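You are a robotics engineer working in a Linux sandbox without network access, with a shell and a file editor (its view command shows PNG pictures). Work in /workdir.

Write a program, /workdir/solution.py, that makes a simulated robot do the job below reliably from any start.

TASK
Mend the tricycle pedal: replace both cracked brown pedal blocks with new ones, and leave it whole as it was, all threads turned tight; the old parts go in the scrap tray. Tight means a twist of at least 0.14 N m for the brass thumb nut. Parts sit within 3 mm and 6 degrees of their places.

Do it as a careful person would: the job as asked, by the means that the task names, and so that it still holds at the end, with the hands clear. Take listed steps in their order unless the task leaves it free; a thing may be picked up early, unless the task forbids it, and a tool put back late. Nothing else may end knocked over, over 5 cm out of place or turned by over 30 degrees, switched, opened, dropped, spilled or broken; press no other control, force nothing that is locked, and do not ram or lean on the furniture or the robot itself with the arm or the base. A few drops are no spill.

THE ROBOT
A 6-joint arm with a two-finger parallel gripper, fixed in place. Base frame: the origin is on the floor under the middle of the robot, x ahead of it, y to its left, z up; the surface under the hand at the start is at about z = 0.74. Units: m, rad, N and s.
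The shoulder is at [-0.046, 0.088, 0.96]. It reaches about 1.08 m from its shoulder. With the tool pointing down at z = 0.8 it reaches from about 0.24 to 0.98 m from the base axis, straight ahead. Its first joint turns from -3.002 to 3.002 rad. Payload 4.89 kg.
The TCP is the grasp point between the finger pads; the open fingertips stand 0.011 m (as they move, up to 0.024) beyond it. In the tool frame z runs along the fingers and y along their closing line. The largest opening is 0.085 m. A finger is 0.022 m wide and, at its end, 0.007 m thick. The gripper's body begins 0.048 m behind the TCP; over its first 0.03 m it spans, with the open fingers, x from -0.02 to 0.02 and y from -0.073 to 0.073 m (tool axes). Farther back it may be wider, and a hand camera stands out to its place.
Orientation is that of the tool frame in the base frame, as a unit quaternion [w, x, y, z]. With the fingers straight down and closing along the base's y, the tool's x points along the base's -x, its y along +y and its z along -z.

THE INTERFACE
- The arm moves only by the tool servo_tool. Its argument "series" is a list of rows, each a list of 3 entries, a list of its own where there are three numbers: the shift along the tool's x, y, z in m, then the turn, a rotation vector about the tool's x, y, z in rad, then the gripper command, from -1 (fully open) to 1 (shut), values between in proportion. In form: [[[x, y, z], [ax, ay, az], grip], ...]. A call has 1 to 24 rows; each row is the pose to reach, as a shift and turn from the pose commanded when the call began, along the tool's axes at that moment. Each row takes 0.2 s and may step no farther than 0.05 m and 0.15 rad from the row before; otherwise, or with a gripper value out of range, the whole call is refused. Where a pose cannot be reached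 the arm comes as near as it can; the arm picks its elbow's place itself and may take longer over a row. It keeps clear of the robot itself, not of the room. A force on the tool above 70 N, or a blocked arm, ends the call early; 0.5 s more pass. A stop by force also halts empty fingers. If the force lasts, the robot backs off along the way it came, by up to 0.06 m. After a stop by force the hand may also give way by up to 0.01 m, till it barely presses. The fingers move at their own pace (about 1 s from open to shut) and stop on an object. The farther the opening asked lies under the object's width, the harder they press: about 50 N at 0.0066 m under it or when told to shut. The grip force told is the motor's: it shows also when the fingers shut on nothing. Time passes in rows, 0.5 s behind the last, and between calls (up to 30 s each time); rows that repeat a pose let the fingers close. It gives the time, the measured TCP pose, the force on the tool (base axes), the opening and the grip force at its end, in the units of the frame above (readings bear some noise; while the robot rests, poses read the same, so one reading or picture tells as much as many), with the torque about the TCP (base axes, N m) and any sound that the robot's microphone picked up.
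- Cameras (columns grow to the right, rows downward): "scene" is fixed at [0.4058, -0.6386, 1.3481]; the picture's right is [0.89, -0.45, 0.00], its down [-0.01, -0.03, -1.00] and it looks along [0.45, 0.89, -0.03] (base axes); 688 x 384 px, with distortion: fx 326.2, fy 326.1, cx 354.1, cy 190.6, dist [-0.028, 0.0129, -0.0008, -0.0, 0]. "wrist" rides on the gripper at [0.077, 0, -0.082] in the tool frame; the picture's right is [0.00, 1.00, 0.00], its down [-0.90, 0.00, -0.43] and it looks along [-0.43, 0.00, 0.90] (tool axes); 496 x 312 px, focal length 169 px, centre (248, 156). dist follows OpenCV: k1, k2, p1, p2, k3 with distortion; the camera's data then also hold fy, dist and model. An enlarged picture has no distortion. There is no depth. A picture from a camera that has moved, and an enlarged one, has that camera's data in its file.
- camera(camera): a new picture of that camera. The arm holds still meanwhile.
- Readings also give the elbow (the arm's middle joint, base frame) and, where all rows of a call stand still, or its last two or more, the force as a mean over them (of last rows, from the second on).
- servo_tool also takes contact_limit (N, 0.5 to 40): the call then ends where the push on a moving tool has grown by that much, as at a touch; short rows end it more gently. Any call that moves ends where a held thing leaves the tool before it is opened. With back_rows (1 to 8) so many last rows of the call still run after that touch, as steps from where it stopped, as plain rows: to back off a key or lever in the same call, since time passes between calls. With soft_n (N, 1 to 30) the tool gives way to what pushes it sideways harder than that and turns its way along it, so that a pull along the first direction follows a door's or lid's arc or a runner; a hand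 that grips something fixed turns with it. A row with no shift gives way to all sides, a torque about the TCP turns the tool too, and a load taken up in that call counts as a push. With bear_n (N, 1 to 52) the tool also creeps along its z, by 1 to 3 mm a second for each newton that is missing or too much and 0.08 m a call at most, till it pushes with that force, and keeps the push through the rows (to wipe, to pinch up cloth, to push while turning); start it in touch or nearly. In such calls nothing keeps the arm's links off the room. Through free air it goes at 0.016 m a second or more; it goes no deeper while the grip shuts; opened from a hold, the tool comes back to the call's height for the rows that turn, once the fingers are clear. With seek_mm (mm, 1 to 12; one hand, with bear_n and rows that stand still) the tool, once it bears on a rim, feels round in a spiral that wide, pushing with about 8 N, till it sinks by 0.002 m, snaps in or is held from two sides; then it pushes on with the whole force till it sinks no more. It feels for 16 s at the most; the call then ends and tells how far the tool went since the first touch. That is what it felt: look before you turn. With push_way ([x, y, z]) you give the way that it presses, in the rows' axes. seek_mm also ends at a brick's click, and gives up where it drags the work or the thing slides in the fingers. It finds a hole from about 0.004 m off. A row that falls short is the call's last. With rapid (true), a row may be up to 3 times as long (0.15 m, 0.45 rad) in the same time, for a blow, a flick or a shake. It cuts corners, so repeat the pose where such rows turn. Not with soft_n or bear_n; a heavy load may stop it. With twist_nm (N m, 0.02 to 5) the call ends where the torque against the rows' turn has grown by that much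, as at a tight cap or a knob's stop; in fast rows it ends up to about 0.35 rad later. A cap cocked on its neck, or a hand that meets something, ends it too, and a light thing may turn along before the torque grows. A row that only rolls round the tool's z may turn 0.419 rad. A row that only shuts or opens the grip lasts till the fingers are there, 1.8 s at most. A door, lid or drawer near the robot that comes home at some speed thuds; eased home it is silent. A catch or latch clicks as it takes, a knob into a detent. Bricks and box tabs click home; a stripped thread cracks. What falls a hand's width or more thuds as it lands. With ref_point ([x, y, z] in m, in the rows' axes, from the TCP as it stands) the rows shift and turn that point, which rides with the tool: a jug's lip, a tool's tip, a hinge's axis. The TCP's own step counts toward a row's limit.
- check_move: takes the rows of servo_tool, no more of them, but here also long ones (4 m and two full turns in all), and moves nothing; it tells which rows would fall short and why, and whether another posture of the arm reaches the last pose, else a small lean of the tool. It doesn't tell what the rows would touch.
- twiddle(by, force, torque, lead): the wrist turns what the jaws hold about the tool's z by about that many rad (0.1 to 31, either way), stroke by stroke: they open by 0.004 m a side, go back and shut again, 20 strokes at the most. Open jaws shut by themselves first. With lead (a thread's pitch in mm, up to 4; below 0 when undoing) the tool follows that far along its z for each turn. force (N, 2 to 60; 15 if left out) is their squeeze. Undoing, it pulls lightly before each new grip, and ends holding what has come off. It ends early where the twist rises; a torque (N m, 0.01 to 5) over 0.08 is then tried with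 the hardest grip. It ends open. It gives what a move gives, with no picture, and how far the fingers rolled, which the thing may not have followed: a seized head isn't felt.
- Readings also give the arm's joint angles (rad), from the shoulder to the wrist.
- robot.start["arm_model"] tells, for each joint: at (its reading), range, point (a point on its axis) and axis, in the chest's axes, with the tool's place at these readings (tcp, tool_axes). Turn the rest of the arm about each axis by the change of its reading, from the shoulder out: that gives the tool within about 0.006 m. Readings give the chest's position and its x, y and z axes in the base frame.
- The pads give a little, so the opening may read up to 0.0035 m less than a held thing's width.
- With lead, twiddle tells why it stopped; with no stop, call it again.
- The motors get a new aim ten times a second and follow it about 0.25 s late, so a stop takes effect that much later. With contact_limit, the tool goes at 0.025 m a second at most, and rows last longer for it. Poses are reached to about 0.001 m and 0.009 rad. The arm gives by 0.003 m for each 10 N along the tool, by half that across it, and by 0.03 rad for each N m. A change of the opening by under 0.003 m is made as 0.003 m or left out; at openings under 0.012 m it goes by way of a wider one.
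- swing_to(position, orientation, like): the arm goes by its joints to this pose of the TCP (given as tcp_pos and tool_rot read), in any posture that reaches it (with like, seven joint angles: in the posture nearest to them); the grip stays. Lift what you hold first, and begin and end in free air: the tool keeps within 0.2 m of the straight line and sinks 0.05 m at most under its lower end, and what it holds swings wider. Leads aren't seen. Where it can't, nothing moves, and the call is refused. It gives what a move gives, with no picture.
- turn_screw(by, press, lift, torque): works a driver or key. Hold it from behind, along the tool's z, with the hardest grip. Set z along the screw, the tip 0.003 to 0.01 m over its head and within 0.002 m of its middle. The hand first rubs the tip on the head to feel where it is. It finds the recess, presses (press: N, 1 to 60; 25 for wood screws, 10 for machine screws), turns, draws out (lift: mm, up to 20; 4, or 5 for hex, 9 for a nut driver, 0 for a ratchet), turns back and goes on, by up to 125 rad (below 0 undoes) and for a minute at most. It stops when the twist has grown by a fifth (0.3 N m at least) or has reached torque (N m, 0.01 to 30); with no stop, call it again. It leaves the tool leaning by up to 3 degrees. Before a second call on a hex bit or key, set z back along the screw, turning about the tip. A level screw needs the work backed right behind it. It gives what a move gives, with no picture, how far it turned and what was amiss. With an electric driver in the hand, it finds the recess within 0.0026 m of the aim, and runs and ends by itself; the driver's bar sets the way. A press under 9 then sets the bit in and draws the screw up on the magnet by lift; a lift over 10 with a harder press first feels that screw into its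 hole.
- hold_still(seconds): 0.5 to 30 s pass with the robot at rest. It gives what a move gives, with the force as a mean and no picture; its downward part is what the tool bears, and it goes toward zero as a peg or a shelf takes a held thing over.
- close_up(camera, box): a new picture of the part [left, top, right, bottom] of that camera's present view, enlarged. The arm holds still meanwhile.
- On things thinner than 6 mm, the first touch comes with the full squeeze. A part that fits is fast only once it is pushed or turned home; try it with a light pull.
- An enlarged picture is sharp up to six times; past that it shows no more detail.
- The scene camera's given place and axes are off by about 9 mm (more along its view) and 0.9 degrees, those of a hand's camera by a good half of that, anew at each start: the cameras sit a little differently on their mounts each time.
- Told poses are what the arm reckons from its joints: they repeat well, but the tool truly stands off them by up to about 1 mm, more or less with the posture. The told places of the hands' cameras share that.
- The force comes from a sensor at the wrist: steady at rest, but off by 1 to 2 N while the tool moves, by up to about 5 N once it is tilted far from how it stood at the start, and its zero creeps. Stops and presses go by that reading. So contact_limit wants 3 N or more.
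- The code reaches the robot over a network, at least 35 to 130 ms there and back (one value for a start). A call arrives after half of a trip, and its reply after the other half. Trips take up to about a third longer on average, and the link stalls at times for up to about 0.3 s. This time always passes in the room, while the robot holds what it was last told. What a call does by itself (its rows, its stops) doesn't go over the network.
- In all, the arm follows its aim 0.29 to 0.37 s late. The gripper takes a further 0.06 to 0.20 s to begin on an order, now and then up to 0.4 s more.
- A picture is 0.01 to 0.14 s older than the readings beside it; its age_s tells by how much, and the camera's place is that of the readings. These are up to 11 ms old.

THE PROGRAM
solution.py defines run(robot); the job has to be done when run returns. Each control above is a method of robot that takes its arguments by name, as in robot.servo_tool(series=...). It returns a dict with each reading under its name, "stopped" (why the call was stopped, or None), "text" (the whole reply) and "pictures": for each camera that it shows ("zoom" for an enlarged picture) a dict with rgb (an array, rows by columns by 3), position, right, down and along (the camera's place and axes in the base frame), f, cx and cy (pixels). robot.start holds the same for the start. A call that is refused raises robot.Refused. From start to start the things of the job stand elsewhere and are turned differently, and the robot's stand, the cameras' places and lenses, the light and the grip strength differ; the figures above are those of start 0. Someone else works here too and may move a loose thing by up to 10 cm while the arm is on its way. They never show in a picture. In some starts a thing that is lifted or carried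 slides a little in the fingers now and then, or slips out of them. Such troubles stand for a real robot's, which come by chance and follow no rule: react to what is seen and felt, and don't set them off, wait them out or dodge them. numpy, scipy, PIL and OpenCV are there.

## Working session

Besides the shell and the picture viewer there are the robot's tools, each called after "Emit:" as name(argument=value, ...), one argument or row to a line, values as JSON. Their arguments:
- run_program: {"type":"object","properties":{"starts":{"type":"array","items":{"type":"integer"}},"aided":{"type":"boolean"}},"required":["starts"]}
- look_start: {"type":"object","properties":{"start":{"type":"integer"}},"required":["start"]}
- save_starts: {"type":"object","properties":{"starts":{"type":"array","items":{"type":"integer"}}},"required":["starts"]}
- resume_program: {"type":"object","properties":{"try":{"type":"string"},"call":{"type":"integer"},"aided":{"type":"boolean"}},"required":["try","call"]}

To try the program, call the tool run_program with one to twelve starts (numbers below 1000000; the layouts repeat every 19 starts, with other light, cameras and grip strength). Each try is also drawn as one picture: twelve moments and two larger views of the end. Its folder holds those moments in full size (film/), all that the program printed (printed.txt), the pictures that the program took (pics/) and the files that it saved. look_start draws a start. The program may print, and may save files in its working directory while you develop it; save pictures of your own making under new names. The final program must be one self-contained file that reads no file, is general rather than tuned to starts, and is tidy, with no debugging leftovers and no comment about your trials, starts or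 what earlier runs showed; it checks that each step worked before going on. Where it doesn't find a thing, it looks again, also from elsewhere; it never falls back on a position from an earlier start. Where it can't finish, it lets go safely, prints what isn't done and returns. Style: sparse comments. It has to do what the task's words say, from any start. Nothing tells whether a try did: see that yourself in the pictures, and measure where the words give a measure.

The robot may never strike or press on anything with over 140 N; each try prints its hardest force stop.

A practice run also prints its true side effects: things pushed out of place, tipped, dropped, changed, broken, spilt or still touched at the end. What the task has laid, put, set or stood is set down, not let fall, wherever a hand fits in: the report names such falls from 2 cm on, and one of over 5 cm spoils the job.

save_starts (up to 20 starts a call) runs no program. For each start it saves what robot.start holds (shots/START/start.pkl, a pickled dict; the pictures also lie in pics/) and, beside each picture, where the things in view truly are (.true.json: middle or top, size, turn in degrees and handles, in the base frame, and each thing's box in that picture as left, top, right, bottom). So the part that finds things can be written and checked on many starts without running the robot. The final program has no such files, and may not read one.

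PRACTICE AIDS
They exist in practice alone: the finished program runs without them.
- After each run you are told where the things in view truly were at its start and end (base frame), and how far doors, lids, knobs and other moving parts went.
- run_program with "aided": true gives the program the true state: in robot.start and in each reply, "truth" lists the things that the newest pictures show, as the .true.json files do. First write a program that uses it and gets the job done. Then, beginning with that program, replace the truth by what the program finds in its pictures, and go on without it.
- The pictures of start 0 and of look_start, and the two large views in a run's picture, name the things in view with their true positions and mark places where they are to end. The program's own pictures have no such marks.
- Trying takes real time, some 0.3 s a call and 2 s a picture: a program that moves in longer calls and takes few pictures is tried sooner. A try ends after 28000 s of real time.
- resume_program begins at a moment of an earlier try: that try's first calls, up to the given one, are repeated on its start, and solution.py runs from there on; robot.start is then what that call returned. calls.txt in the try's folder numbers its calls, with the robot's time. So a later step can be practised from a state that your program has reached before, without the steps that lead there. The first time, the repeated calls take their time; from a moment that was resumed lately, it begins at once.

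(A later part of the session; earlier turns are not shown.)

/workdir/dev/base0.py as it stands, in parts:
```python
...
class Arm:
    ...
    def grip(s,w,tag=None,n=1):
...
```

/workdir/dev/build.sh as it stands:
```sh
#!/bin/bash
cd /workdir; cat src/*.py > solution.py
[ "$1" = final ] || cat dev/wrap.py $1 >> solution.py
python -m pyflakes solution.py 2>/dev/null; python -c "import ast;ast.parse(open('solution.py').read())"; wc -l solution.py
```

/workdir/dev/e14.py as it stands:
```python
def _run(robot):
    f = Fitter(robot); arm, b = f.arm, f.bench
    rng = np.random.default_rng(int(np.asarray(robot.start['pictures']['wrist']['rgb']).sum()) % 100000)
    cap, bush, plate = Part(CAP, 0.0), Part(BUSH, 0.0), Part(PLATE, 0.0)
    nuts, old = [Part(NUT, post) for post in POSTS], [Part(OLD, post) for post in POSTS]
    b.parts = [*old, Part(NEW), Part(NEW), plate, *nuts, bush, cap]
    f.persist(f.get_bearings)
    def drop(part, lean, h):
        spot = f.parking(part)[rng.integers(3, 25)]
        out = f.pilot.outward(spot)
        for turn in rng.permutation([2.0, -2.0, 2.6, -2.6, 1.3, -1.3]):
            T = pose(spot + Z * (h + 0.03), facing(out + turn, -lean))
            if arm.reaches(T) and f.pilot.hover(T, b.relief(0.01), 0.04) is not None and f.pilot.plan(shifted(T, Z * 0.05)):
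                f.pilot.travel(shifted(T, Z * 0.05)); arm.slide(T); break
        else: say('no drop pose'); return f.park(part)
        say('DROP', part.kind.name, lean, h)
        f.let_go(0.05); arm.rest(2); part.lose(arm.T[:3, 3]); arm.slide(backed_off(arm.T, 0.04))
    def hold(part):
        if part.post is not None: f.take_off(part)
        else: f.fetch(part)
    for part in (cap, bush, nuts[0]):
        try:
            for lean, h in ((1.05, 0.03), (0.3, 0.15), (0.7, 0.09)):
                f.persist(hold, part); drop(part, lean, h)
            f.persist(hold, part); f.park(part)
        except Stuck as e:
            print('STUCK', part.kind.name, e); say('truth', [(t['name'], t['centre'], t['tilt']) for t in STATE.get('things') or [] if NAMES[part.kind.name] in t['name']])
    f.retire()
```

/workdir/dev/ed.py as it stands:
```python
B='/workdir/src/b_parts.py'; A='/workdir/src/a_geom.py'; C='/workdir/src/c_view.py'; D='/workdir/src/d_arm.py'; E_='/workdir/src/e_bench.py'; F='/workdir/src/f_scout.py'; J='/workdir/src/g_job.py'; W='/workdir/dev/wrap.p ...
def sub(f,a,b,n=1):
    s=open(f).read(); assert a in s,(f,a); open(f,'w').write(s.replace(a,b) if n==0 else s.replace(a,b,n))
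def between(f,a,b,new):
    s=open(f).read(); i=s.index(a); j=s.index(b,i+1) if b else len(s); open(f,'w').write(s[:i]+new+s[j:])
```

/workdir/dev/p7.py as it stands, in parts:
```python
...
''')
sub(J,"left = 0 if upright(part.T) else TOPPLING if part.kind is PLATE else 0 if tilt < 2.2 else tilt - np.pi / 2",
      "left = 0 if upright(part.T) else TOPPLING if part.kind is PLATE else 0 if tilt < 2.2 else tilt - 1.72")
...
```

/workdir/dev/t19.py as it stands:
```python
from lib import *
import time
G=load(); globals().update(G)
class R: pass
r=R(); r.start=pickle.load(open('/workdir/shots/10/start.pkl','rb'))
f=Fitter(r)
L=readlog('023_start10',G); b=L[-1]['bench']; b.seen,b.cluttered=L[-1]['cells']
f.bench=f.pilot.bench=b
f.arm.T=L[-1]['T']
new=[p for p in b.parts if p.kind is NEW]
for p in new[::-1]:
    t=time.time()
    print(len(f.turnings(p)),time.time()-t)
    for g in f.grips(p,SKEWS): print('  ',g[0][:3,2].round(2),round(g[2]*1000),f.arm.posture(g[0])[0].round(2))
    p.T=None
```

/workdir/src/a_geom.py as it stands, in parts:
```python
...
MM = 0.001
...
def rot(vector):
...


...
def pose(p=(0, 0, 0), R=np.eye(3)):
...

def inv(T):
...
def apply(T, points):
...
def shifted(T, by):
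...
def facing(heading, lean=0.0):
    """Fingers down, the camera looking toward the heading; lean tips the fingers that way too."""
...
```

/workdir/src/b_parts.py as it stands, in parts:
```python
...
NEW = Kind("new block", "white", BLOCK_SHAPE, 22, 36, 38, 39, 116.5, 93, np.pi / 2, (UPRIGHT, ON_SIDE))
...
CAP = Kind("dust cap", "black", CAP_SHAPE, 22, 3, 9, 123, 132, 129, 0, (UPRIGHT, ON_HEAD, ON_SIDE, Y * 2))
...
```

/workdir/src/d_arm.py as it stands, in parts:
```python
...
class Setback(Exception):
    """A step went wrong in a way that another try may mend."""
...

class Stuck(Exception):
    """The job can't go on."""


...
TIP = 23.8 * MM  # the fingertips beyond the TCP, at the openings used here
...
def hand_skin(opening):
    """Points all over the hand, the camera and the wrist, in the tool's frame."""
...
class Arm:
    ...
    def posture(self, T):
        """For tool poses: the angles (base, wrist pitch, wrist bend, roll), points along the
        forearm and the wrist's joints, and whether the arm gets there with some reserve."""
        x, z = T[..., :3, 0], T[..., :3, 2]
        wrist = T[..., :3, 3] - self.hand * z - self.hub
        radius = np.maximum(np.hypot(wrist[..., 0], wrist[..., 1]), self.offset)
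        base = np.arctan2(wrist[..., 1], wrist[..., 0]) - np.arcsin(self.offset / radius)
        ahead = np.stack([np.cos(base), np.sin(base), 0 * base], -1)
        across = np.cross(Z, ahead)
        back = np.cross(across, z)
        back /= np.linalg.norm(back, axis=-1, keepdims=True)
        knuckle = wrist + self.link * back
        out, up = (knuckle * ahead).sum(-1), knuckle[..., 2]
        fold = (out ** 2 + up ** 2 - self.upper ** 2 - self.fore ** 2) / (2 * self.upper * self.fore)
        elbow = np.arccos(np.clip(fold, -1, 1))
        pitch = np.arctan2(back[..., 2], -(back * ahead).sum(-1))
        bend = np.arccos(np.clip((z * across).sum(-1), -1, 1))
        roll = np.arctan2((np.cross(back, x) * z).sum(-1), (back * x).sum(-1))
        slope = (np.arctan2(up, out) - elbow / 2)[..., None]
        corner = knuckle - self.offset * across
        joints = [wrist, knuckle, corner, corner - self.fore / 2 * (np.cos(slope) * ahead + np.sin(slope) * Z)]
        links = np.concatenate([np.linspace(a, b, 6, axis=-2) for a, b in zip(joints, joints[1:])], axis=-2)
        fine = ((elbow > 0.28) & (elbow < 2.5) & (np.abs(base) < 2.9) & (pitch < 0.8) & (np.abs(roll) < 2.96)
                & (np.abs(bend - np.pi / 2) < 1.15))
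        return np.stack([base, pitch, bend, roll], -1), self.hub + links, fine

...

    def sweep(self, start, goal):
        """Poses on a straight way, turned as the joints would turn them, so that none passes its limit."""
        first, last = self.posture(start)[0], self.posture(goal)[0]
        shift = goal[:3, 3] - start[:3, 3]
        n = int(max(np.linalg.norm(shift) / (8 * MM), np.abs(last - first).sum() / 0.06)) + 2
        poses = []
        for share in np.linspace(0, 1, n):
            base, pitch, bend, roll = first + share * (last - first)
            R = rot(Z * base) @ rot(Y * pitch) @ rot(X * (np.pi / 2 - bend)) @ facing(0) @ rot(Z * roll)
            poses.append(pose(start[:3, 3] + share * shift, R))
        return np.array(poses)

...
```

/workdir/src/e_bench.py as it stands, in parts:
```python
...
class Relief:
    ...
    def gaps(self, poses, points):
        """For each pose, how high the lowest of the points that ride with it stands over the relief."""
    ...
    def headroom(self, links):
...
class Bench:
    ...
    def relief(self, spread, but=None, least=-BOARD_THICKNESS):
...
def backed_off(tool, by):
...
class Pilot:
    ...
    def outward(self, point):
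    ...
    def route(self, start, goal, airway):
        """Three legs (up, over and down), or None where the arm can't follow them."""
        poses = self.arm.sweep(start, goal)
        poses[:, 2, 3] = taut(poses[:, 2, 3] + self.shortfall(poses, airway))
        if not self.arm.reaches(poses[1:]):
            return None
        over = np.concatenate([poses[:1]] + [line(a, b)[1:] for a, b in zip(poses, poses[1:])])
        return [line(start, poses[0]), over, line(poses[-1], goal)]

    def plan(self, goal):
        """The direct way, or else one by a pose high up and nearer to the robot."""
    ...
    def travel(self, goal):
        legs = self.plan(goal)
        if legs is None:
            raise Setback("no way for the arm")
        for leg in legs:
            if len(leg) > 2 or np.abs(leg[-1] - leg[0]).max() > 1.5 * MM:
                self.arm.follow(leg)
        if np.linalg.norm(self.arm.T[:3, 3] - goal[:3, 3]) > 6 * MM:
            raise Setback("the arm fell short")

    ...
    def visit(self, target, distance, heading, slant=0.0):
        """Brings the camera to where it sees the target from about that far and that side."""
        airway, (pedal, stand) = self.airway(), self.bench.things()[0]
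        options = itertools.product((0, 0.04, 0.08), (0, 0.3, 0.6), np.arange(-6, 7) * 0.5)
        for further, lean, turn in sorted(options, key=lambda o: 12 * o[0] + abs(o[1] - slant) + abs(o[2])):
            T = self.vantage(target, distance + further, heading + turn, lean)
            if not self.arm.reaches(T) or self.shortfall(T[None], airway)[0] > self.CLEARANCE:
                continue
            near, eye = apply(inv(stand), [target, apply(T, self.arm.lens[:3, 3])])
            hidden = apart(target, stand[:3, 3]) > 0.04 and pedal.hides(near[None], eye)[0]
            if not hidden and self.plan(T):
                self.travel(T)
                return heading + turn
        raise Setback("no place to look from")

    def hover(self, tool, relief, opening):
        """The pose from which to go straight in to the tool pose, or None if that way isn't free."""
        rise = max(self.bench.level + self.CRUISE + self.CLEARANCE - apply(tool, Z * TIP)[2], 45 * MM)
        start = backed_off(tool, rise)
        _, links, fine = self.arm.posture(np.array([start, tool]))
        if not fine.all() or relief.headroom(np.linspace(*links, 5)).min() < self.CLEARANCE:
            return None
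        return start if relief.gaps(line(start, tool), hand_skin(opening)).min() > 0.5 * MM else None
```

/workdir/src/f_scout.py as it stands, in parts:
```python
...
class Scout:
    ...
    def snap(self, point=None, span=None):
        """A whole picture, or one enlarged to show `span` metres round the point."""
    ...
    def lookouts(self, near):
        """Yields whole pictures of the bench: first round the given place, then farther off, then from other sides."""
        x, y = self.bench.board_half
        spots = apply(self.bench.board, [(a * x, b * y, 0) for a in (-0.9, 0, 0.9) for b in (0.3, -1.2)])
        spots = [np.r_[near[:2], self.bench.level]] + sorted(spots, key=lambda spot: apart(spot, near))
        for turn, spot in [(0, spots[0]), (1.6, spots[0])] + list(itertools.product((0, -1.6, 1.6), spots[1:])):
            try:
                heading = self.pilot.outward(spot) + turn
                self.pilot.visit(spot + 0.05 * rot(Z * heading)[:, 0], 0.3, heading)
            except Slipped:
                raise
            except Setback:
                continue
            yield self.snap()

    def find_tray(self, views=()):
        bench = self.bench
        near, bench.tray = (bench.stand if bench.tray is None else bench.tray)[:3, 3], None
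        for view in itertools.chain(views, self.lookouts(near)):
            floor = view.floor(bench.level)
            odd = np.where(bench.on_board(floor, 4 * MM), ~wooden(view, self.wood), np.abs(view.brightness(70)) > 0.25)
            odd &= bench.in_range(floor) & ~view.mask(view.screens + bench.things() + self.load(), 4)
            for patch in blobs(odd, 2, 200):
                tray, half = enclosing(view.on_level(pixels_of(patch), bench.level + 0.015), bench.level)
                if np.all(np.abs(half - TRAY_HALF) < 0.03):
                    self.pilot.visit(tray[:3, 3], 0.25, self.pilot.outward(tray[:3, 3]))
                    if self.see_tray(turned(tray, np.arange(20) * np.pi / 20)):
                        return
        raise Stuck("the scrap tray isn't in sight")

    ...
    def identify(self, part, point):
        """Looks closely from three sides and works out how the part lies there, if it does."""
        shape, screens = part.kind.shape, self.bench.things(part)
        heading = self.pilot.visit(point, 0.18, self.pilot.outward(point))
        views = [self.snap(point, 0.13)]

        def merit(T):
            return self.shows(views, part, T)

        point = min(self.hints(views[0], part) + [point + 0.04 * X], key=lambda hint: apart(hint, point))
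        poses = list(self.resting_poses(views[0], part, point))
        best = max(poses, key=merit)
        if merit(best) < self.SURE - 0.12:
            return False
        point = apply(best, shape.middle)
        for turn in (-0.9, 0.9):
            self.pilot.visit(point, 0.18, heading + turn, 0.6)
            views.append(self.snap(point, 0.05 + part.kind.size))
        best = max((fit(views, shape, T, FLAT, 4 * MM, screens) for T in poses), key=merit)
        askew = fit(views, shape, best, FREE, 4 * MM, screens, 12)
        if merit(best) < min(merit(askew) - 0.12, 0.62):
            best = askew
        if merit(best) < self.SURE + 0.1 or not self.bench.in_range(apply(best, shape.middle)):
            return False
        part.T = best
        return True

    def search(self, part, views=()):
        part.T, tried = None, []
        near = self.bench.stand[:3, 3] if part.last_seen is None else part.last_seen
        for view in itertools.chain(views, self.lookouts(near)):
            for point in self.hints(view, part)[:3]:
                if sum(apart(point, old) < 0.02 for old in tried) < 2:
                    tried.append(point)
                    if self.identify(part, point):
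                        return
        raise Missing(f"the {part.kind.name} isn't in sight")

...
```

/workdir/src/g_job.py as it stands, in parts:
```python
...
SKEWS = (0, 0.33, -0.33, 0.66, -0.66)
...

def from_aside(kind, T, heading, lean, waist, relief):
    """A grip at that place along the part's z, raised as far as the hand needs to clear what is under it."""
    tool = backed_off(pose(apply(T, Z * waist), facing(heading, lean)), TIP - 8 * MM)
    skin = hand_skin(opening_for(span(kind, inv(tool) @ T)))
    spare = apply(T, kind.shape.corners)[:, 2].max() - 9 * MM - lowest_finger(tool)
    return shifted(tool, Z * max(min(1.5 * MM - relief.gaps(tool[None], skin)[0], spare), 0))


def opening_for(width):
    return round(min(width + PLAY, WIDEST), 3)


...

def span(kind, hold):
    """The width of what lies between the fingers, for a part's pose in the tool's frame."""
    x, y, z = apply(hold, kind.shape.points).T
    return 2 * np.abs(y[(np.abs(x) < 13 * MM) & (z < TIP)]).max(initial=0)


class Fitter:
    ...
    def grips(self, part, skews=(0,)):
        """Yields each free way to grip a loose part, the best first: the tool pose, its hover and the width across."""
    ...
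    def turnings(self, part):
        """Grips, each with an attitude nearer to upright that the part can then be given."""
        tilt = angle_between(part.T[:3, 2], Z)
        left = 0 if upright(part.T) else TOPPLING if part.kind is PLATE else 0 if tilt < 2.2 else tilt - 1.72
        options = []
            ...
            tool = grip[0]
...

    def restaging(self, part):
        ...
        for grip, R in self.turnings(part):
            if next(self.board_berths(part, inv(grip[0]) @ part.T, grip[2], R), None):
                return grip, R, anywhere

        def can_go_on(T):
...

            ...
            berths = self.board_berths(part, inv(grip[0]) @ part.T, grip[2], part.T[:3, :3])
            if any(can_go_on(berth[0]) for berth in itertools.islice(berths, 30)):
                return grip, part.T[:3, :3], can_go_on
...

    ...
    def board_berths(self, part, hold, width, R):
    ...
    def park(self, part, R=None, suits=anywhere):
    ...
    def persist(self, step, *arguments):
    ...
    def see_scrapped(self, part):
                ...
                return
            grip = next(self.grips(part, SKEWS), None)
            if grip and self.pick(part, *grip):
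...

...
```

View /workdir/dev/m.png

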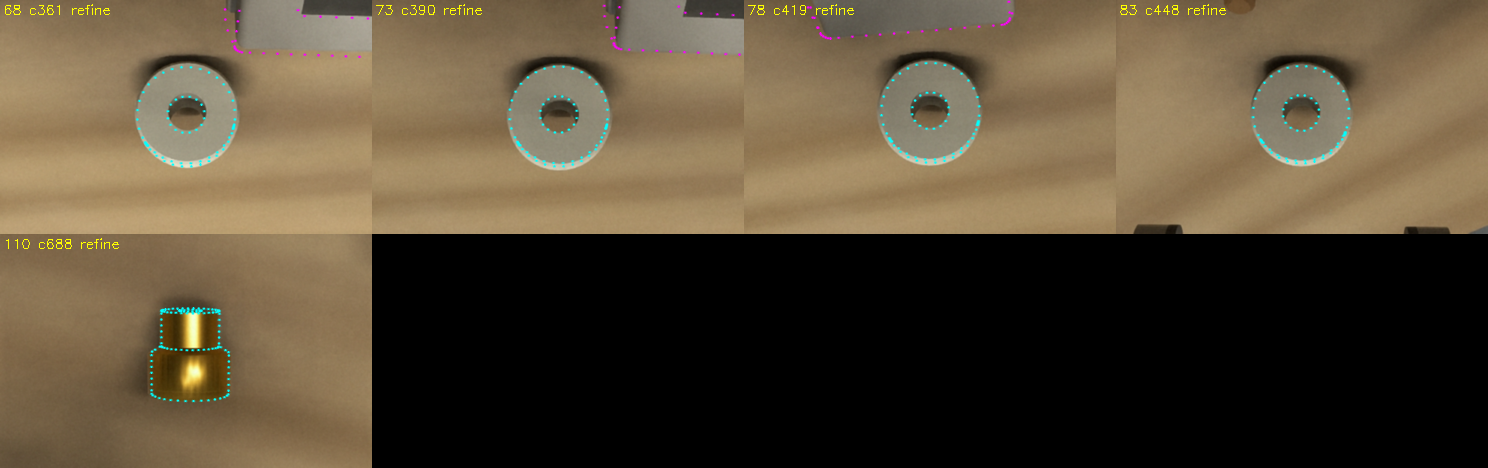

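```bash
cd /workdir/dev && cat > p8.py <<'E'
from ed import *
sub(D,'''class Stuck(Exception):''','''class NoWay(Setback):
    """The arm can't get there."""


class Stuck(Exception):''')
sub(D,'''forearm and the wrist's joints, and whether the arm gets there with some reserve."""''','''forearm and the wrist's joints, and how far the joints are from their limits."""''')
between(D,"        fine = ((elbow","    def sweep(",'''        reserve = np.min([elbow - 0.2, 2.6 - elbow, 2.95 - np.abs(base), 0.9 - pitch, 3.03 - np.abs(roll),
                          1.25 - np.abs(bend - np.pi / 2)], axis=0)
        return np.stack([base, pitch, bend, roll], -1), self.hub + links, reserve

    def reaches(self, T, reserve=0.08):
        return bool(np.all(self.posture(T)[2] > reserve))

''')
sub(E_,"if not self.arm.reaches(poses[1:]):","if not self.arm.reaches(poses[1:], 0.0):")
sub(E_,'raise Setback("no way for the arm")','raise NoWay("no way for the arm")')
sub(E_,'raise Setback("no place to look from")','raise NoWay("no place to look from")')
sub(E_,'''        _, links, fine = self.arm.posture(np.array([start, tool]))
        if not fine.all() or relief.headroom(np.linspace(*links, 5)).min() < self.CLEARANCE:
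''','''        ends = np.array([start, tool])
        if not self.arm.reaches(ends) or relief.headroom(np.linspace(*self.arm.posture(ends)[1], 5)).min() < 0.015:
''')
between(F,"            try:\n                heading = self.pilot.outward(spot) + turn","    def find_tray(",'''            heading = self.pilot.outward(spot) + turn
            try:
                self.pilot.visit(spot + 0.05 * rot(Z * heading)[:, 0], 0.3, heading)
            except NoWay:
                continue
            yield self.snap()

''')
sub(F,'''                    if self.identify(part, point):
                        return
''','''                    with contextlib.suppress(NoWay):
                        if self.identify(part, point):
                            return
''')
sub(F,'''            self.pilot.visit(point, 0.18, heading + turn, 0.6)
''','''            self.pilot.visit(point, 0.18, heading + turn, 0.6)
''')
between(J,"def from_aside(","def opening_for(",'''def from_aside(kind, T, heading, lean, waist, relief):
    """A grip at that place along the part's z, raised to clear what is under the hand if it still holds well then."""
    beyond = (3 if kind is CAP and T[2, 2] < -0.97 else 8) * MM  # a cap has to be laid on its side with no drop
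    tool = backed_off(pose(apply(T, Z * waist), facing(heading, lean)), TIP - beyond)
    width = span(kind, inv(tool) @ T)
    gap = relief.gaps(tool[None], hand_skin(opening_for(width)))[0]
    raised = shifted(tool, Z * np.clip(1.5 * MM - gap, 0, 14 * MM))
    return raised if span(kind, inv(raised) @ T, TIP - 2.5 * MM) > width - 0.4 * MM else tool


''')
sub(J,"def span(kind, hold):","def span(kind, hold, depth=TIP):")
sub(J,"& (z < TIP)]","& (z < depth)]")
sub(J,"tilt - 1.72","tilt - np.pi / 2")
sub(J,"            if next(self.board_berths(part, inv(grip[0]) @ part.T, grip[2], R), None):","            if self.pilot.plan(grip[1]) and next(self.board_berths(part, inv(grip[0]) @ part.T, grip[2], R), None):")
sub(J,"            if any(can_go_on(berth[0]) for","            if self.pilot.plan(grip[1]) and any(can_go_on(berth[0]) for")
sub(J,"grip = next(self.grips(part, SKEWS), None)","grip = next((grip for grip in self.grips(part, SKEWS) if self.pilot.plan(grip[1])), None)")
s=open('e14.py').read()
s=s.replace("f.persist(hold, part); drop(part, lean, h)","f.persist(lambda: (hold(part), drop(part, lean, h)))").replace("f.persist(hold, part); f.park(part)","f.persist(lambda: (hold(part), f.park(part)))")
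open('e14.py','w').write(s)
s=s.replace("for part in (cap, bush, nuts[0]):","for part in (cap, bush, *nuts): f.persist(f.lay_aside, part)\n    for part in (plate, b.parts[2]):").replace("((1.05, 0.03), (0.3, 0.15), (0.7, 0.09))","((1.05, 0.06), (0.3, 0.15), (0.9, 0.14), (1.05, 0.1))")
s=s.replace("facing(out + turn, -lean))","facing(out + turn, -lean) if part.kind is NEW or h > 0.12 else facing(out + turn) @ rot(X * lean))")
open('e15.py','w').write(s)
E
python p8.py && ./build.sh dev/e14.py && python t19.py | tail -6
```

```text
1865 solution.py
0 0.027580738067626953
   [ 0.64  0.3  -0.7 ] 67 [ 0.79 -0.76  1.82  0.25]
   [ 0.64  0.3  -0.7 ] 67 [ 0.79 -0.76  1.82 -2.89]
   [ 0.72  0.34 -0.61] 67 [ 0.8  -0.89  1.86 -2.92]
   [ 0.43  0.42 -0.8 ] 63 [ 0.72 -0.65  1.54 -0.04]
   [ 0.51  0.49 -0.7 ] 63 [ 0.72 -0.79  1.54 -0.03]
```

Emit:
run_program(
  starts=[4,12],
  aided=true,
)

```text
start 4: the program ran to its end; ended at 1828 s after 1182 calls; force stops 0; side effects: none; picture: runs/026_start4/film.png
truly, at the start (base frame, m): new white pedal block middle [0.69, 0.582, 0.781], turned 125.0 degrees; new white pedal block middle [0.639, 0.477, 0.781], turned -11.0 degrees; red end plate middle [0.615, 0.35, 0.858], turned -90.0 degrees; nylon spindle bush middle [0.615, 0.35, 0.863], turned -90.0 degrees; brass thumb nut middle [0.615, 0.382, 0.865], turned -90.0 degrees; brass thumb nut middle [0.615, 0.318, 0.865], turned -90.0 degrees; black dust cap middle [0.615, 0.35, 0.88], turned -90.0 degrees; cracked brown pedal block middle [0.615, 0.382, 0.82], turned -90.0 degrees; cracked brown pedal block middle [0.615, 0.318, 0.82], turned -90.0 degrees; scrap tray top [0.69, 0.145, 0.753], turned -90.0 degrees; pedal stand middle [0.615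, 0.35, 0.815], turned -90.0 degrees; scrap tray middle [0.69, 0.145, 0.763], turned -90.0 degrees; pedal board middle [0.68, 0.35, 0.749], turned -90.0 degrees
truly, at the end (base frame, m): new white pedal block middle [0.69, 0.582, 0.781], turned 125.0 degrees; new white pedal block middle [0.639, 0.477, 0.781], turned -11.0 degrees; red end plate middle [0.615, 0.35, 0.858], turned -90.0 degrees; nylon spindle bush middle [0.709, 0.35, 0.757], turned -134.0 degrees; brass thumb nut middle [0.694, 0.426, 0.759], turned -28.0 degrees; brass thumb nut middle [0.615, 0.318, 0.865], turned -90.0 degrees; black dust cap middle [0.61, 0.258, 0.757], turned -171.0 degrees; cracked brown pedal block middle [0.615, 0.382, 0.82], turned -90.0 degrees; cracked brown pedal block middle [0.615, 0.318, 0.82], turned -90.0 degrees; scrap tray top [0.69, 0.145, 0.753], turned -90.0 degrees; pedal stand middle [0.615, 0.35, 0.815], turned -90.0 degrees; pedal board middle [0.68, 0.35, 0.749], turned -90.0 degrees; pedal leaflet middle [0.948, 0.423, 0.873], turned -89.0 degrees; scrap tray middle [0.69, 0.145, 0.763], turned -90.0 degrees
in
Trying again: the fingers met something on the way in
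Trying again: the fingers met something on the way in
Trying again: the fingers met something on the way in
Trying again: the fingers met something on the way in
Trying again: the fingers met something on the way in
Trying again: the fingers met something on the way in
Trying again: the fingers met something on the way in
STUCK dust cap too many setbacks
Trying again: nothing between the fingers
Trying again: nothing between the fingers
Trying again: nothing between the fingers
Trying again: nothing between the fingers
Trying again: nothing between the fingers
Trying again: nothing between the fingers
[1182 1827.7] cpu 128 pictures 206

start 12: the program ran to its end; ended at 1794 s after 1131 calls; force stops 0; side effects: none; picture: runs/026_start12/film.png
truly, at the start (base frame, m): new white pedal block middle [0.13, 0.725, 0.781], turned -108.0 degrees; new white pedal block middle [0.088, 0.877, 0.781], turned 32.0 degrees; red end plate middle [0.223, 0.647, 0.858], turned -45.0 degrees; nylon spindle bush middle [0.223, 0.647, 0.863], turned -45.0 degrees; brass thumb nut middle [0.2, 0.67, 0.865], turned -45.0 degrees; brass thumb nut middle [0.245, 0.624, 0.865], turned -45.0 degrees; black dust cap middle [0.223, 0.647, 0.88], turned -45.0 degrees; cracked brown pedal block middle [0.2, 0.67, 0.82], turned -45.0 degrees; cracked brown pedal block middle [0.245, 0.624, 0.82], turned -45.0 degrees; scrap tray top [0.421, 0.555, 0.753], turned -45.0 degrees; pedal stand middle [0.223, 0.647, 0.815], turned -45.0 degrees; scrap tray middle [0.421, 0.555, 0.763], turned -45.0 degrees; pedal board middle [0.269, 0.693, 0.749], turned -45.0 degrees
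truly, at the end (base frame, m): new white pedal block middle [0.13, 0.726, 0.781], turned -108.0 degrees; new white pedal block middle [0.088, 0.877, 0.781], turned 32.0 degrees; red end plate middle [0.223, 0.647, 0.858], turned -45.0 degrees; nylon spindle bush middle [0.284, 0.566, 0.757], turned 51.0 degrees; brass thumb nut middle [0.2, 0.67, 0.865], turned -45.0 degrees; brass thumb nut middle [0.33, 0.649, 0.759], turned 135.0 degrees; black dust cap middle [0.288, 0.714, 0.757], turned -64.0 degrees; cracked brown pedal block middle [0.2, 0.67, 0.82], turned -45.0 degrees; cracked brown pedal block middle [0.245, 0.624, 0.82], turned -45.0 degrees; scrap tray top [0.421, 0.555, 0.753], turned -45.0 degrees; pedal stand middle [0.223, 0.647, 0.815], turned -45.0 degrees; pedal board middle [0.269, 0.693, 0.749], turned -45.0 degrees; scrap tray middle [0.421, 0.555, 0.763], turned -45.0 degrees; pedal leaflet middle [0.462, 0.877, 0.873], turned -45.0 degrees
Trying again: nothing between the fingers
Trying again: nothing between the fingers
Trying again: nothing between the fingers
Trying again: nothing between the fingers
[1131 1794.1] cpu 122 pictures 194
```

```bash
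cd /workdir; ls; ls runs | tail -20; wc -l src/*.py; cat dev/tr.sh; cat dev/build.sh
```

```text
dev
pics
runs
shots
solution.py
src
src_bak_023
start0
021_start1
022_start3
022_start4
022_start6
022_start7
023_start0
023_start10
023_start14
023_start16
023_start17
023_start18
023_start5
023_start9
024_start12
024_start4
024_start7
025_start12
025_start4
026_start12
026_start4
  154 src/a_geom.py
   72 src/b_parts.py
  210 src/c_view.py
  200 src/d_arm.py
  231 src/e_bench.py
  374 src/f_scout.py
  509 src/g_job.py
 1750 total
#!/bin/bash
# tr.sh RUN pattern
grep -E "$2" /workdir/runs/$1*/trace.txt | sed -E 's/ +/ /g; s/dust |spindle |thumb |end |new //; s/^\[ ?([0-9]+) [0-9.]+\]/\1/; s/at \[[^]]*\] //; s/ y \[[^]]*\]//; s/tool z //; s/True //; s/err \[[^]]*\] //' | cut -c1-${3:-110}
#!/bin/bash
cd /workdir; cat src/*.py > solution.py
[ "$1" = final ] || cat dev/wrap.py $1 >> solution.py
python -m pyflakes solution.py 2>/dev/null; python -c "import ast;ast.parse(open('solution.py').read())"; wc -l solution.py
```

```bash
cd /workdir; cat src/a_geom.py src/b_parts.py src/c_view.py
```

```text
"""Mends the tricycle pedal: strips it, swaps both blocks and builds it up again."""
import contextlib
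import functools
import itertools

import cv2
import numpy as np
from scipy.spatial import ConvexHull, cKDTree
from scipy.spatial.transform import Rotation

MM = 0.001
X, Y, Z = np.eye(3)


# ---------------------------------------------------------------- poses

def unit(v):
    return v / np.linalg.norm(v)


def rot(vector):
    return Rotation.from_rotvec(vector).as_matrix()


def rotvec(R):
    return Rotation.from_matrix(R).as_rotvec()


def pose(p=(0, 0, 0), R=np.eye(3)):
    T = np.eye(4)
    T[:3, :3], T[:3, 3] = R, p
    return T


def inv(T):
    return pose(-T[:3, :3].T @ T[:3, 3], T[:3, :3].T)


def apply(T, points):
    return np.asarray(points, float) @ T[:3, :3].T + T[:3, 3]


def shifted(T, by):
    return pose(by) @ T


def nudged(T, step):
    """T shifted by step[:3] and turned about its own origin by step[3:], in base axes."""
    return pose(T[:3, 3] + step[:3], rot(step[3:]) @ T[:3, :3])


def bearing(v):
    return float(np.arctan2(v[1], v[0]))


def wrap(angle, period=2 * np.pi):
    return (angle + period / 2) % period - period / 2


def angle_between(a, b):
    return float(np.arccos(np.clip(unit(a) @ unit(b), -1, 1)))


def apart(a, b):
    return float(np.linalg.norm(np.asarray(a)[:2] - np.asarray(b)[:2]))


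def facing(heading, lean=0.0):
    """Fingers down, the camera looking toward the heading; lean tips the fingers that way too."""
    return rot(Z * heading) @ np.diag([-1.0, 1.0, -1.0]) @ rot(-Y * lean)


# ---------------------------------------------------------------- shapes

def circle(radius, n=32):
    a = np.arange(n) * 2 * np.pi / n
    return radius * np.c_[np.cos(a), np.sin(a)]


def oblong(length, width, corner=0.0):
    a = np.linspace(0, np.pi / 2, 7 if corner else 1)
    arcs = []
    for k, sign in enumerate([(1, 1), (-1, 1), (-1, -1), (1, -1)]):
        middle = np.multiply(sign, (length / 2 - corner, width / 2 - corner))
        arcs.append(middle + corner * np.c_[np.cos(a + k * np.pi / 2), np.sin(a + k * np.pi / 2)])
    return np.vstack(arcs)


def loop(outline, z, x=0.0):
    return np.c_[outline + (x, 0), np.full(len(outline), z)] * MM


def prism(outline, low, high, x=0.0):
    return np.vstack([loop(outline, low, x), loop(outline, high, x)])


def lathe(*profile):
    return np.vstack([loop(circle(radius), z) for radius, z in profile])


def box(xs, ys, zs):
    return np.array(list(itertools.product(xs, ys, zs))) * MM


class Shape:
    """Convex pieces, plus marks (a loop and the normal of its face), with points along all edges."""

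    def __init__(self, pieces, marks=(), spacing=1.5 * MM):
        self.pieces, self.marks = list(pieces), list(marks)
        self.corners = np.vstack(self.pieces)
        self.middle = (self.corners.min(0) + self.corners.max(0)) / 2
        self.planes, edges = [], []
        for corners in self.pieces:
            hull = ConvexHull(corners)
            self.planes.append(np.unique(hull.equations.round(7), axis=0))
            normals = hull.equations[:, :3]
            for face, k in np.ndindex(len(normals), 3):
                other = hull.neighbors[face, k]
                bend = normals[face] @ normals[other]
                if face < other and bend < 0.9999:
                    a, b = corners[np.delete(hull.simplices[face], k)]
                    edges.append((a, b, normals[face], normals[other], bend < 0.5))
        for line, normal in marks:
            edges += [(a, b, normal, normal, True) for a, b in zip(line, np.roll(line, 1, axis=0))]
        rows = []
        for a, b, first, second, sharp in edges:
            length = np.linalg.norm(b - a)
            n = max(1, round(length / spacing))
            rows += [np.r_[a + (b - a) * (k + 0.5) / n, (b - a) / length, first, second, sharp,
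                           length / n / spacing] for k in range(n)]
        rows = np.array(rows)
        self.points, self.along, self.first, self.second = np.split(rows[:, :12], 4, axis=1)
        self.sharp, self.share = rows[:, 12] > 0, rows[:, 13]

    def hides(self, points, eye):
        """Which points the shape covers as seen from the eye, all in its own frame."""
        hidden = np.zeros(len(points), bool)
        for planes in self.planes:
            start = points @ planes[:, :3].T + planes[:, 3] + 0.1 * MM
            end = planes[:, :3] @ eye + planes[:, 3] + 0.1 * MM
            with np.errstate(divide="ignore", invalid="ignore"):
                crossing = start / (start - end)
            enter = np.where(start > 0, np.where(end > 0, np.inf, crossing), 0).max(axis=1)
            leave = np.where((start <= 0) & (end > 0), crossing, 1).min(axis=1)
            hidden |= enter < leave
        return hidden

    def contains(self, points):
        return np.any([(points @ planes[:, :3].T + planes[:, 3]).max(axis=1) < 0 for planes in self.planes], axis=0)

    def resting(self, R, spot):
        """The pose in which the shape, turned by R, rests with its middle over the spot."""
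        middle = R @ self.middle
        return pose(spot - np.r_[middle[:2], (self.corners @ R[2]).min()], R)


# ---------------------------------------------------------------- the parts (mm, z up from each one's foot)

class Kind:
    """A kind of part: its shape and colour, how it is gripped and how it sits on the pedal."""

    def __init__(self, name, colour, shape, width, hold, waist, seat, post, caught, period, rests):
        self.name, self.colour, self.shape = name, colour, shape
        self.width = width * MM  # across the fingers
        self.hold = hold * MM  # where the fingertips end in a grip from above
        self.waist = waist * MM  # where a grip from any other side takes it
        self.seat = seat * MM  # its foot over the stand's, once in place
        self.post = post * MM  # the tip of the post that it goes over
        self.caught = caught * MM  # it is surely on that post once its foot is this low
        self.period = period  # of its turn about z; 0 if round
        self.rests = [rot(turn) for turn in rests]  # the ways in which it may lie
        self.height = shape.corners[:, 2].max()
        self.size = np.ptp(shape.corners, axis=0).max()


def bore(outline, z, up=1, x=0.0):
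    return loop(outline, z, x), Z * up


ROD = 32
RIBS = np.vstack([oblong(21.6, 15.6), oblong(15.6, 21.6)])
BLOCK_SHAPE = Shape([np.vstack([prism(oblong(19.6, 19.6, 1), 0, 64), prism(RIBS, 2, 62)])],
                    [bore(oblong(8, 8), 64), bore(oblong(8, 8), 0, -1)])
PLATE_SHAPE = Shape([prism(oblong(91.8, 26, 6), 0, 3), prism(circle(11), 3, 13)],
                    [bore(circle(8), 13), bore(circle(8), 0, -1)]
                    + [bore(circle(3.2, 16), z, up, x) for x in (-ROD, ROD) for z, up in ((3, 1), (0, -1))])
NUT_SHAPE = Shape([prism(circle(6.9), 0, 8.5), lathe((6.9, 8.5), (9.3, 10), (9.3, 20))],
                  [bore(circle(2.7, 16), 20), bore(circle(2.7, 16), 0, -1)])
BUSH_SHAPE = Shape([prism(circle(7), 0, 10), prism(circle(11.2), 10, 17)],
                   [bore(circle(4.3, 16), 17), bore(circle(4.3, 16), 0, -1)])
CAP_SHAPE = Shape([lathe((10.75, 0), (10.75, 9.6), (10.1, 12.7), (7.8, 14.9), (5.3, 15.8), (2, 16.2))],
                  [bore(circle(4.2, 16), 0, -1)])

UPRIGHT, ON_SIDE, ON_HEAD = Y * 0, Y * np.pi / 2, Y * np.pi
NEW = Kind("new block", "white", BLOCK_SHAPE, 22, 36, 38, 39, 116.5, 93, np.pi / 2, (UPRIGHT, ON_SIDE))
OLD = Kind("old block", "brown", BLOCK_SHAPE, 22, 36, 38, 39, 116.5, 93, np.pi / 2, (UPRIGHT, ON_SIDE))
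PLATE = Kind("end plate", "red", PLATE_SHAPE, 22, 4.5, 3, 103, 132, 111, np.pi, (UPRIGHT, ON_HEAD, X * 1.72))
NUT = Kind("thumb nut", "brass", NUT_SHAPE, 20, 12, 15, 106, 116.5, 114, 0, (UPRIGHT, ON_HEAD, ON_SIDE, Y * 1.28))
BUSH = Kind("spindle bush", "white", BUSH_SHAPE, 23, 10.7, 13.5, 106, 132, 111, 0, (UPRIGHT, ON_HEAD, ON_SIDE, Y * 1.1))
CAP = Kind("dust cap", "black", CAP_SHAPE, 22, 3, 9, 123, 132, 129, 0, (UPRIGHT, ON_HEAD, ON_SIDE, Y * 2))
PITCH = 0.8 * MM

STAND = Shape([prism(oblong(119, 79.4), 0, 23.3), prism(oblong(91.6, 25.7, 7), 36.4, 39.4), prism(circle(7.6), 39, 103),
               lathe((4, 103), (4, 131), (3, 132))]
              + [prism(oblong(6.4, 6.4), 39, 99, x) for x in (-ROD, ROD)]
              + [prism(circle(2.3, 16), 99, 116.5, x) for x in (-ROD, ROD)])
TRAY = Shape([prism(oblong(130, 110, 12), 0, 28)], spacing=3 * MM)
TRAY_RIM = Shape([prism(oblong(125.5, 105.5, 12), 27.8, 28)], spacing=3 * MM)
TRAY_WALLS = Shape([box((-65, 65), (-55, 55), (0, 4))]
                   + [box((-65, 65), (s * 51, s * 55), (0, 28)) for s in (-1, 1)]
                   + [box((s * 61, s * 65), (-55, 55), (0, 28)) for s in (-1, 1)], spacing=3 * MM)
STAND_HALF, STAND_FOOT, PEDAL_TOP = np.array([60, 40]) * MM, 24 * MM, 139 * MM
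TRAY_HALF, TRAY_FLOOR = np.array([61, 51]) * MM, 4 * MM
BOARD_THICKNESS = 9 * MM
TABLE = 0.74
POSTS = (-ROD * MM, ROD * MM)


@functools.lru_cache(None)
def pedal_shape(fitted):
    """The stand with the given (kind, post) pairs on it."""
    pieces, marks = list(STAND.pieces), []
    for kind, post in fitted:
        pieces += [corners + (post, 0, kind.seat) for corners in kind.shape.pieces]
        marks += [(line + (post, 0, kind.seat), normal) for line, normal in kind.shape.marks]
    return Shape(pieces, marks, 2 * MM)


# ---------------------------------------------------------------- pictures

def disc(radius):
    return cv2.getStructuringElement(cv2.MORPH_ELLIPSE, (2 * int(round(radius)) + 1,) * 2)


def blobs(mask, join=1, least=4):
    """The mask's patches, largest first, with gaps of up to twice `join` pixels closed."""
    closed = cv2.morphologyEx(mask.astype(np.uint8), cv2.MORPH_CLOSE, disc(join))
    count, labels, stats, _ = cv2.connectedComponentsWithStats(closed)
    order = sorted(range(1, count), key=lambda k: -stats[k, 4])
    return [labels == k for k in order[:12] if stats[k, 4] >= least]


def pixels_of(mask):
    return np.argwhere(mask)[:, ::-1].astype(float)


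def enclosing(points, z):
    """The smallest level rectangle round the points: its pose (x along the longer side) and half sides."""
    middle, sides, angle = cv2.minAreaRect((points[:, :2] / MM).astype(np.float32))
    turn = np.radians(angle) + (np.pi / 2 if sides[0] < sides[1] else 0)
    return pose((*np.multiply(middle, MM), z), rot(Z * turn)), np.sort(sides)[::-1] * MM / 2


class View:
    """One picture. Its camera stands at the told pose times the mount's measured error."""

    def __init__(self, picture, mount=np.eye(4), screens=()):
        left, _, right = np.linalg.svd(np.column_stack([picture[k] for k in ("right", "down", "along")]))
        self.told = pose(picture["position"], left @ right)
        self.eye = self.told @ mount
        self.f = picture["f"]
        self.middle = np.array([picture["cx"], picture["cy"]]) - 0.5
        self.rgb = cv2.GaussianBlur(np.asarray(picture["rgb"], np.float32), (0, 0), 0.8)
        self.size = np.array(self.rgb.shape[1::-1])
        self.screens = list(screens)
        red, green, blue = np.log(self.rgb + 6).transpose(2, 0, 1)
        self.tint = np.dstack([red - green, green - blue])
        self.light = (red + green + blue) / 3

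    def project(self, points):
        local = apply(inv(self.eye), points)
        return self.middle + self.f * local[..., :2] / np.maximum(local[..., 2:], 0.01)

    def on_level(self, pixels, z):
        flat = (np.asarray(pixels, float) - self.middle) / self.f
        rays = np.concatenate([flat, np.ones_like(flat[..., :1])], axis=-1) @ self.eye[:3, :3].T
        return self.eye[:3, 3] + rays * (z - self.eye[2, 3]) / np.minimum(rays[..., 2:], -0.05)

    def at_depth(self, pixels, point):
        """The places that the pixels show, were they as far off as the point."""
        flat = (pixels - self.middle) / self.f
        return apply(self.eye, np.c_[flat, np.ones(len(flat))] * apply(inv(self.eye), point)[2])

    def hidden(self, points, screens=()):
        covered = np.zeros(len(points), bool)
        for shape, place in [*self.screens, *screens]:
            covered |= shape.hides(apply(inv(place), points), apply(inv(place), self.eye[:3, 3]))
        return covered

    def floor(self, z):
        """Where each pixel's ray meets a level."""
        return self.on_level(np.dstack(np.meshgrid(*map(np.arange, self.size))), z)

    def inside(self, pixels, margin=2):
        return np.all((pixels >= margin) & (pixels <= self.size - 1 - margin), axis=-1)

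    def pixels_per_metre(self, point):
        return self.f / max(apply(inv(self.eye), point)[2], 0.01)

    def sample(self, pixels, image=None):
        grid = pixels.astype(np.float32)
        return cv2.remap(self.rgb if image is None else image, grid[..., 0], grid[..., 1],
                         cv2.INTER_LINEAR, borderMode=cv2.BORDER_REPLICATE)

    def mask(self, things, grow=0):
        out = np.zeros(self.rgb.shape[:2], np.uint8)
        for shape, T in things:
            for corners in shape.pieces:
                pixels = np.clip(self.project(apply(T, corners)), -4000, 4000)
                cv2.fillConvexPoly(out, cv2.convexHull((pixels * 8).round().astype(np.int32)), 1, shift=3)
        return cv2.dilate(out, disc(grow)) > 0

    def brightness(self, radius):
        """The light against that of the surroundings, on a log scale."""
        levels = np.clip(self.light * 45, 0, 255).astype(np.uint8)
        return self.light - cv2.medianBlur(levels, 2 * int(np.clip(radius, 2, 100)) + 1) / 45

    def edges(self, shape, T, screens=()):
        """The shape's edge points in sight: places, pixels, normals in the picture and weights."""
        eye = apply(inv(T), self.eye[:3, 3])
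        sight = eye - shape.points
        first, second = (shape.first * sight).sum(1) > 0, (shape.second * sight).sum(1) > 0
        keep = np.flatnonzero((first != second) | (shape.sharp & first))
        keep = keep[~shape.hides(shape.points[keep], eye)]
        keep = keep[self.inside(self.project(apply(T, shape.points[keep])))]
        keep = keep[~self.hidden(apply(T, shape.points[keep]), screens)]
        points = apply(T, shape.points[keep])
        pixels = self.project(points)
        step = self.project(points + 1e-4 * shape.along[keep] @ T[:3, :3].T) - pixels
        length = np.linalg.norm(step, axis=1) + 1e-12
        across = step[:, ::-1] * (1, -1) / length[:, None]
        foreshortening = length / max(np.percentile(length, 80), 1e-12) if len(keep) else length
        return points, pixels, across, shape.share[keep] * np.minimum(foreshortening, 1)

    def contrast(self, pixels, across, offsets):
        """The colour step across the edge, at offsets (pixels) along its normal."""
        spots = pixels[:, None] + across[:, None] * offsets[None, :, None]
        step = self.sample(spots + across[:, None]) - self.sample(spots - across[:, None])
        return np.linalg.norm(step, axis=2)

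    def measure(self, shape, T, reach, screens=()):
        """How far (m) the picture's edges lie from the shape's, and how a shift changes that."""
        points, pixels, across, weight = self.edges(shape, T, screens)
        if len(points) < 4:
            return np.zeros((0, 3)), np.zeros(0), np.zeros((0, 3)), np.zeros(0)
        scale = self.pixels_per_metre(points.mean(0))
        span = max(1.5, reach * scale)
        offsets = np.arange(-np.ceil(span) - 1, np.ceil(span) + 1.1, 0.5)
        step = self.contrast(pixels, across, offsets)
        peak = np.zeros_like(step, bool)
        peak[:, 1:-1] = (step[:, 1:-1] >= step[:, :-2]) & (step[:, 1:-1] > step[:, 2:])
        merit = peak * step / (step + 25) * np.exp(-0.5 * (offsets / span) ** 2)
        row, best = np.arange(len(step)), np.clip(merit.argmax(1), 1, len(offsets) - 2)
        low, mid, high = (step[row, best + k] for k in (-1, 0, 1))
        miss = offsets[best] + 0.25 * np.clip((high - low) / np.maximum(2 * mid - low - high, 1e-6), -1, 1)
        weight = weight * peak[row, best] * mid ** 2 / (mid ** 2 + 15 ** 2)
        slope = np.stack([((self.project(points + 1e-4 * axis) - pixels) * across).sum(1) for axis in (X, Y, Z)], 1)
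        return points, miss / scale, slope / (1e-4 * scale), weight

    def support(self, shape, T, screens=()):
        """The share of the shape's edges that the picture shows where they belong."""
        points, pixels, across, weight = self.edges(shape, T, screens)
        if len(points) < 8:
            return 0.0
        offsets = np.arange(-4, 4.1, 0.5)
        step = self.contrast(pixels, across, offsets)
        near = np.abs(offsets) <= np.clip(0.5 * MM * self.pixels_per_metre(points.mean(0)), 1, 2)
        here = step[:, near].max(1)
        found = here ** 2 / (here ** 2 + 12 ** 2) * np.clip(here / (step.max(1) + 1e-6), 0, 1) ** 2
        return float(found @ weight / weight.sum())

    def align(self, shape, T, reach, screens=()):
        """Slides the shape's outline over the picture; gives the best pose at that height and its merit."""
        points, pixels, across, weight = self.edges(shape, T, screens)
        if len(points) < 8:
            return T, 0.0
        middle = points.mean(0)
        span = reach * self.pixels_per_metre(middle)
        stride = max(1.0, span / 14)
        soft = cv2.GaussianBlur(self.rgb, (0, 0), stride * 0.7)
        line = np.arange(-span, span + 0.01, stride)
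        slides = np.stack(np.meshgrid(line, line), -1).reshape(-1, 2)
        few = slice(None, None, max(1, len(points) // 250))
        spots, side = pixels[few, None] + slides, across[few, None] * stride
        step = np.linalg.norm(self.sample(spots + side, soft) - self.sample(spots - side, soft), axis=2)
        merit = weight[few] @ (step / (step + 20)) / weight[few].sum()
        target = self.on_level(self.project(middle) + slides[merit.argmax()], middle[2])
        return shifted(T, target - middle), float(merit.max())


FLAT = np.eye(6)[[0, 1, 5]]
LEVEL = np.eye(6)[[0, 1, 2, 5]]
FREE = np.eye(6)


def robust_step(jacobian, miss, weight, noise, stiffness):
    step = np.zeros(jacobian.shape[1])
    for _ in range(4):
        w = weight / (1 + ((miss - jacobian @ step) / noise) ** 2) ** 2
        step = np.linalg.solve(jacobian.T @ (jacobian * w[:, None]) + np.diag(stiffness), jacobian.T @ (w * miss))
    return step


def twist_rows(points, slope, origin):
    return np.c_[slope, np.cross(points - origin, slope)]


def fit(views, shape, T, freedom=FLAT, reach=2 * MM, screens=(), rounds=7):
    """Refines a pose along the rows of freedom (shift and turn, base axes) till the edges agree."""
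    stiffness = freedom ** 2 @ np.r_[[0.05] * 3, [2e-5] * 3]
    for span in np.geomspace(reach, 0.5 * MM, rounds):
        points, miss, slope, weight = map(np.concatenate, zip(*(v.measure(shape, T, span, screens) for v in views)))
        if len(miss) < 8:
            break
        jacobian = twist_rows(points, slope, T[:3, 3]) @ freedom.T
        T = nudged(T, robust_step(jacobian, miss, weight, 0.7 * span, stiffness) @ freedom)
    return T


def calibrate(views, shape, T, mount, reach=3 * MM):
    """Finds the camera's mounting error together with the pose of a shape seen from many sides."""
    stiffness = np.r_[[0.01] * 3, 1e-5, [0.01] * 3, [1e-5] * 3]
    for span in np.geomspace(reach, 0.5 * MM, 10):
        jacobians, misses, weights = [], [], []
        for view in views:
            view.eye = view.told @ mount
            points, miss, slope, weight = view.measure(shape, T, span)
            own = twist_rows(apply(inv(view.eye), points), slope @ view.eye[:3, :3], 0)
            jacobians.append(np.c_[twist_rows(points, slope, T[:3, 3]) @ LEVEL.T, -own])
            misses.append(miss)
            weights.append(weight)
        step = robust_step(np.vstack(jacobians), np.concatenate(misses), np.concatenate(weights), 0.7 * span, stiffness)
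        T, mount = nudged(T, step[:4] @ LEVEL), mount @ pose(step[4:7], rot(step[7:]))
    for view in views:
        view.eye = view.told @ mount
    return T, mount
```

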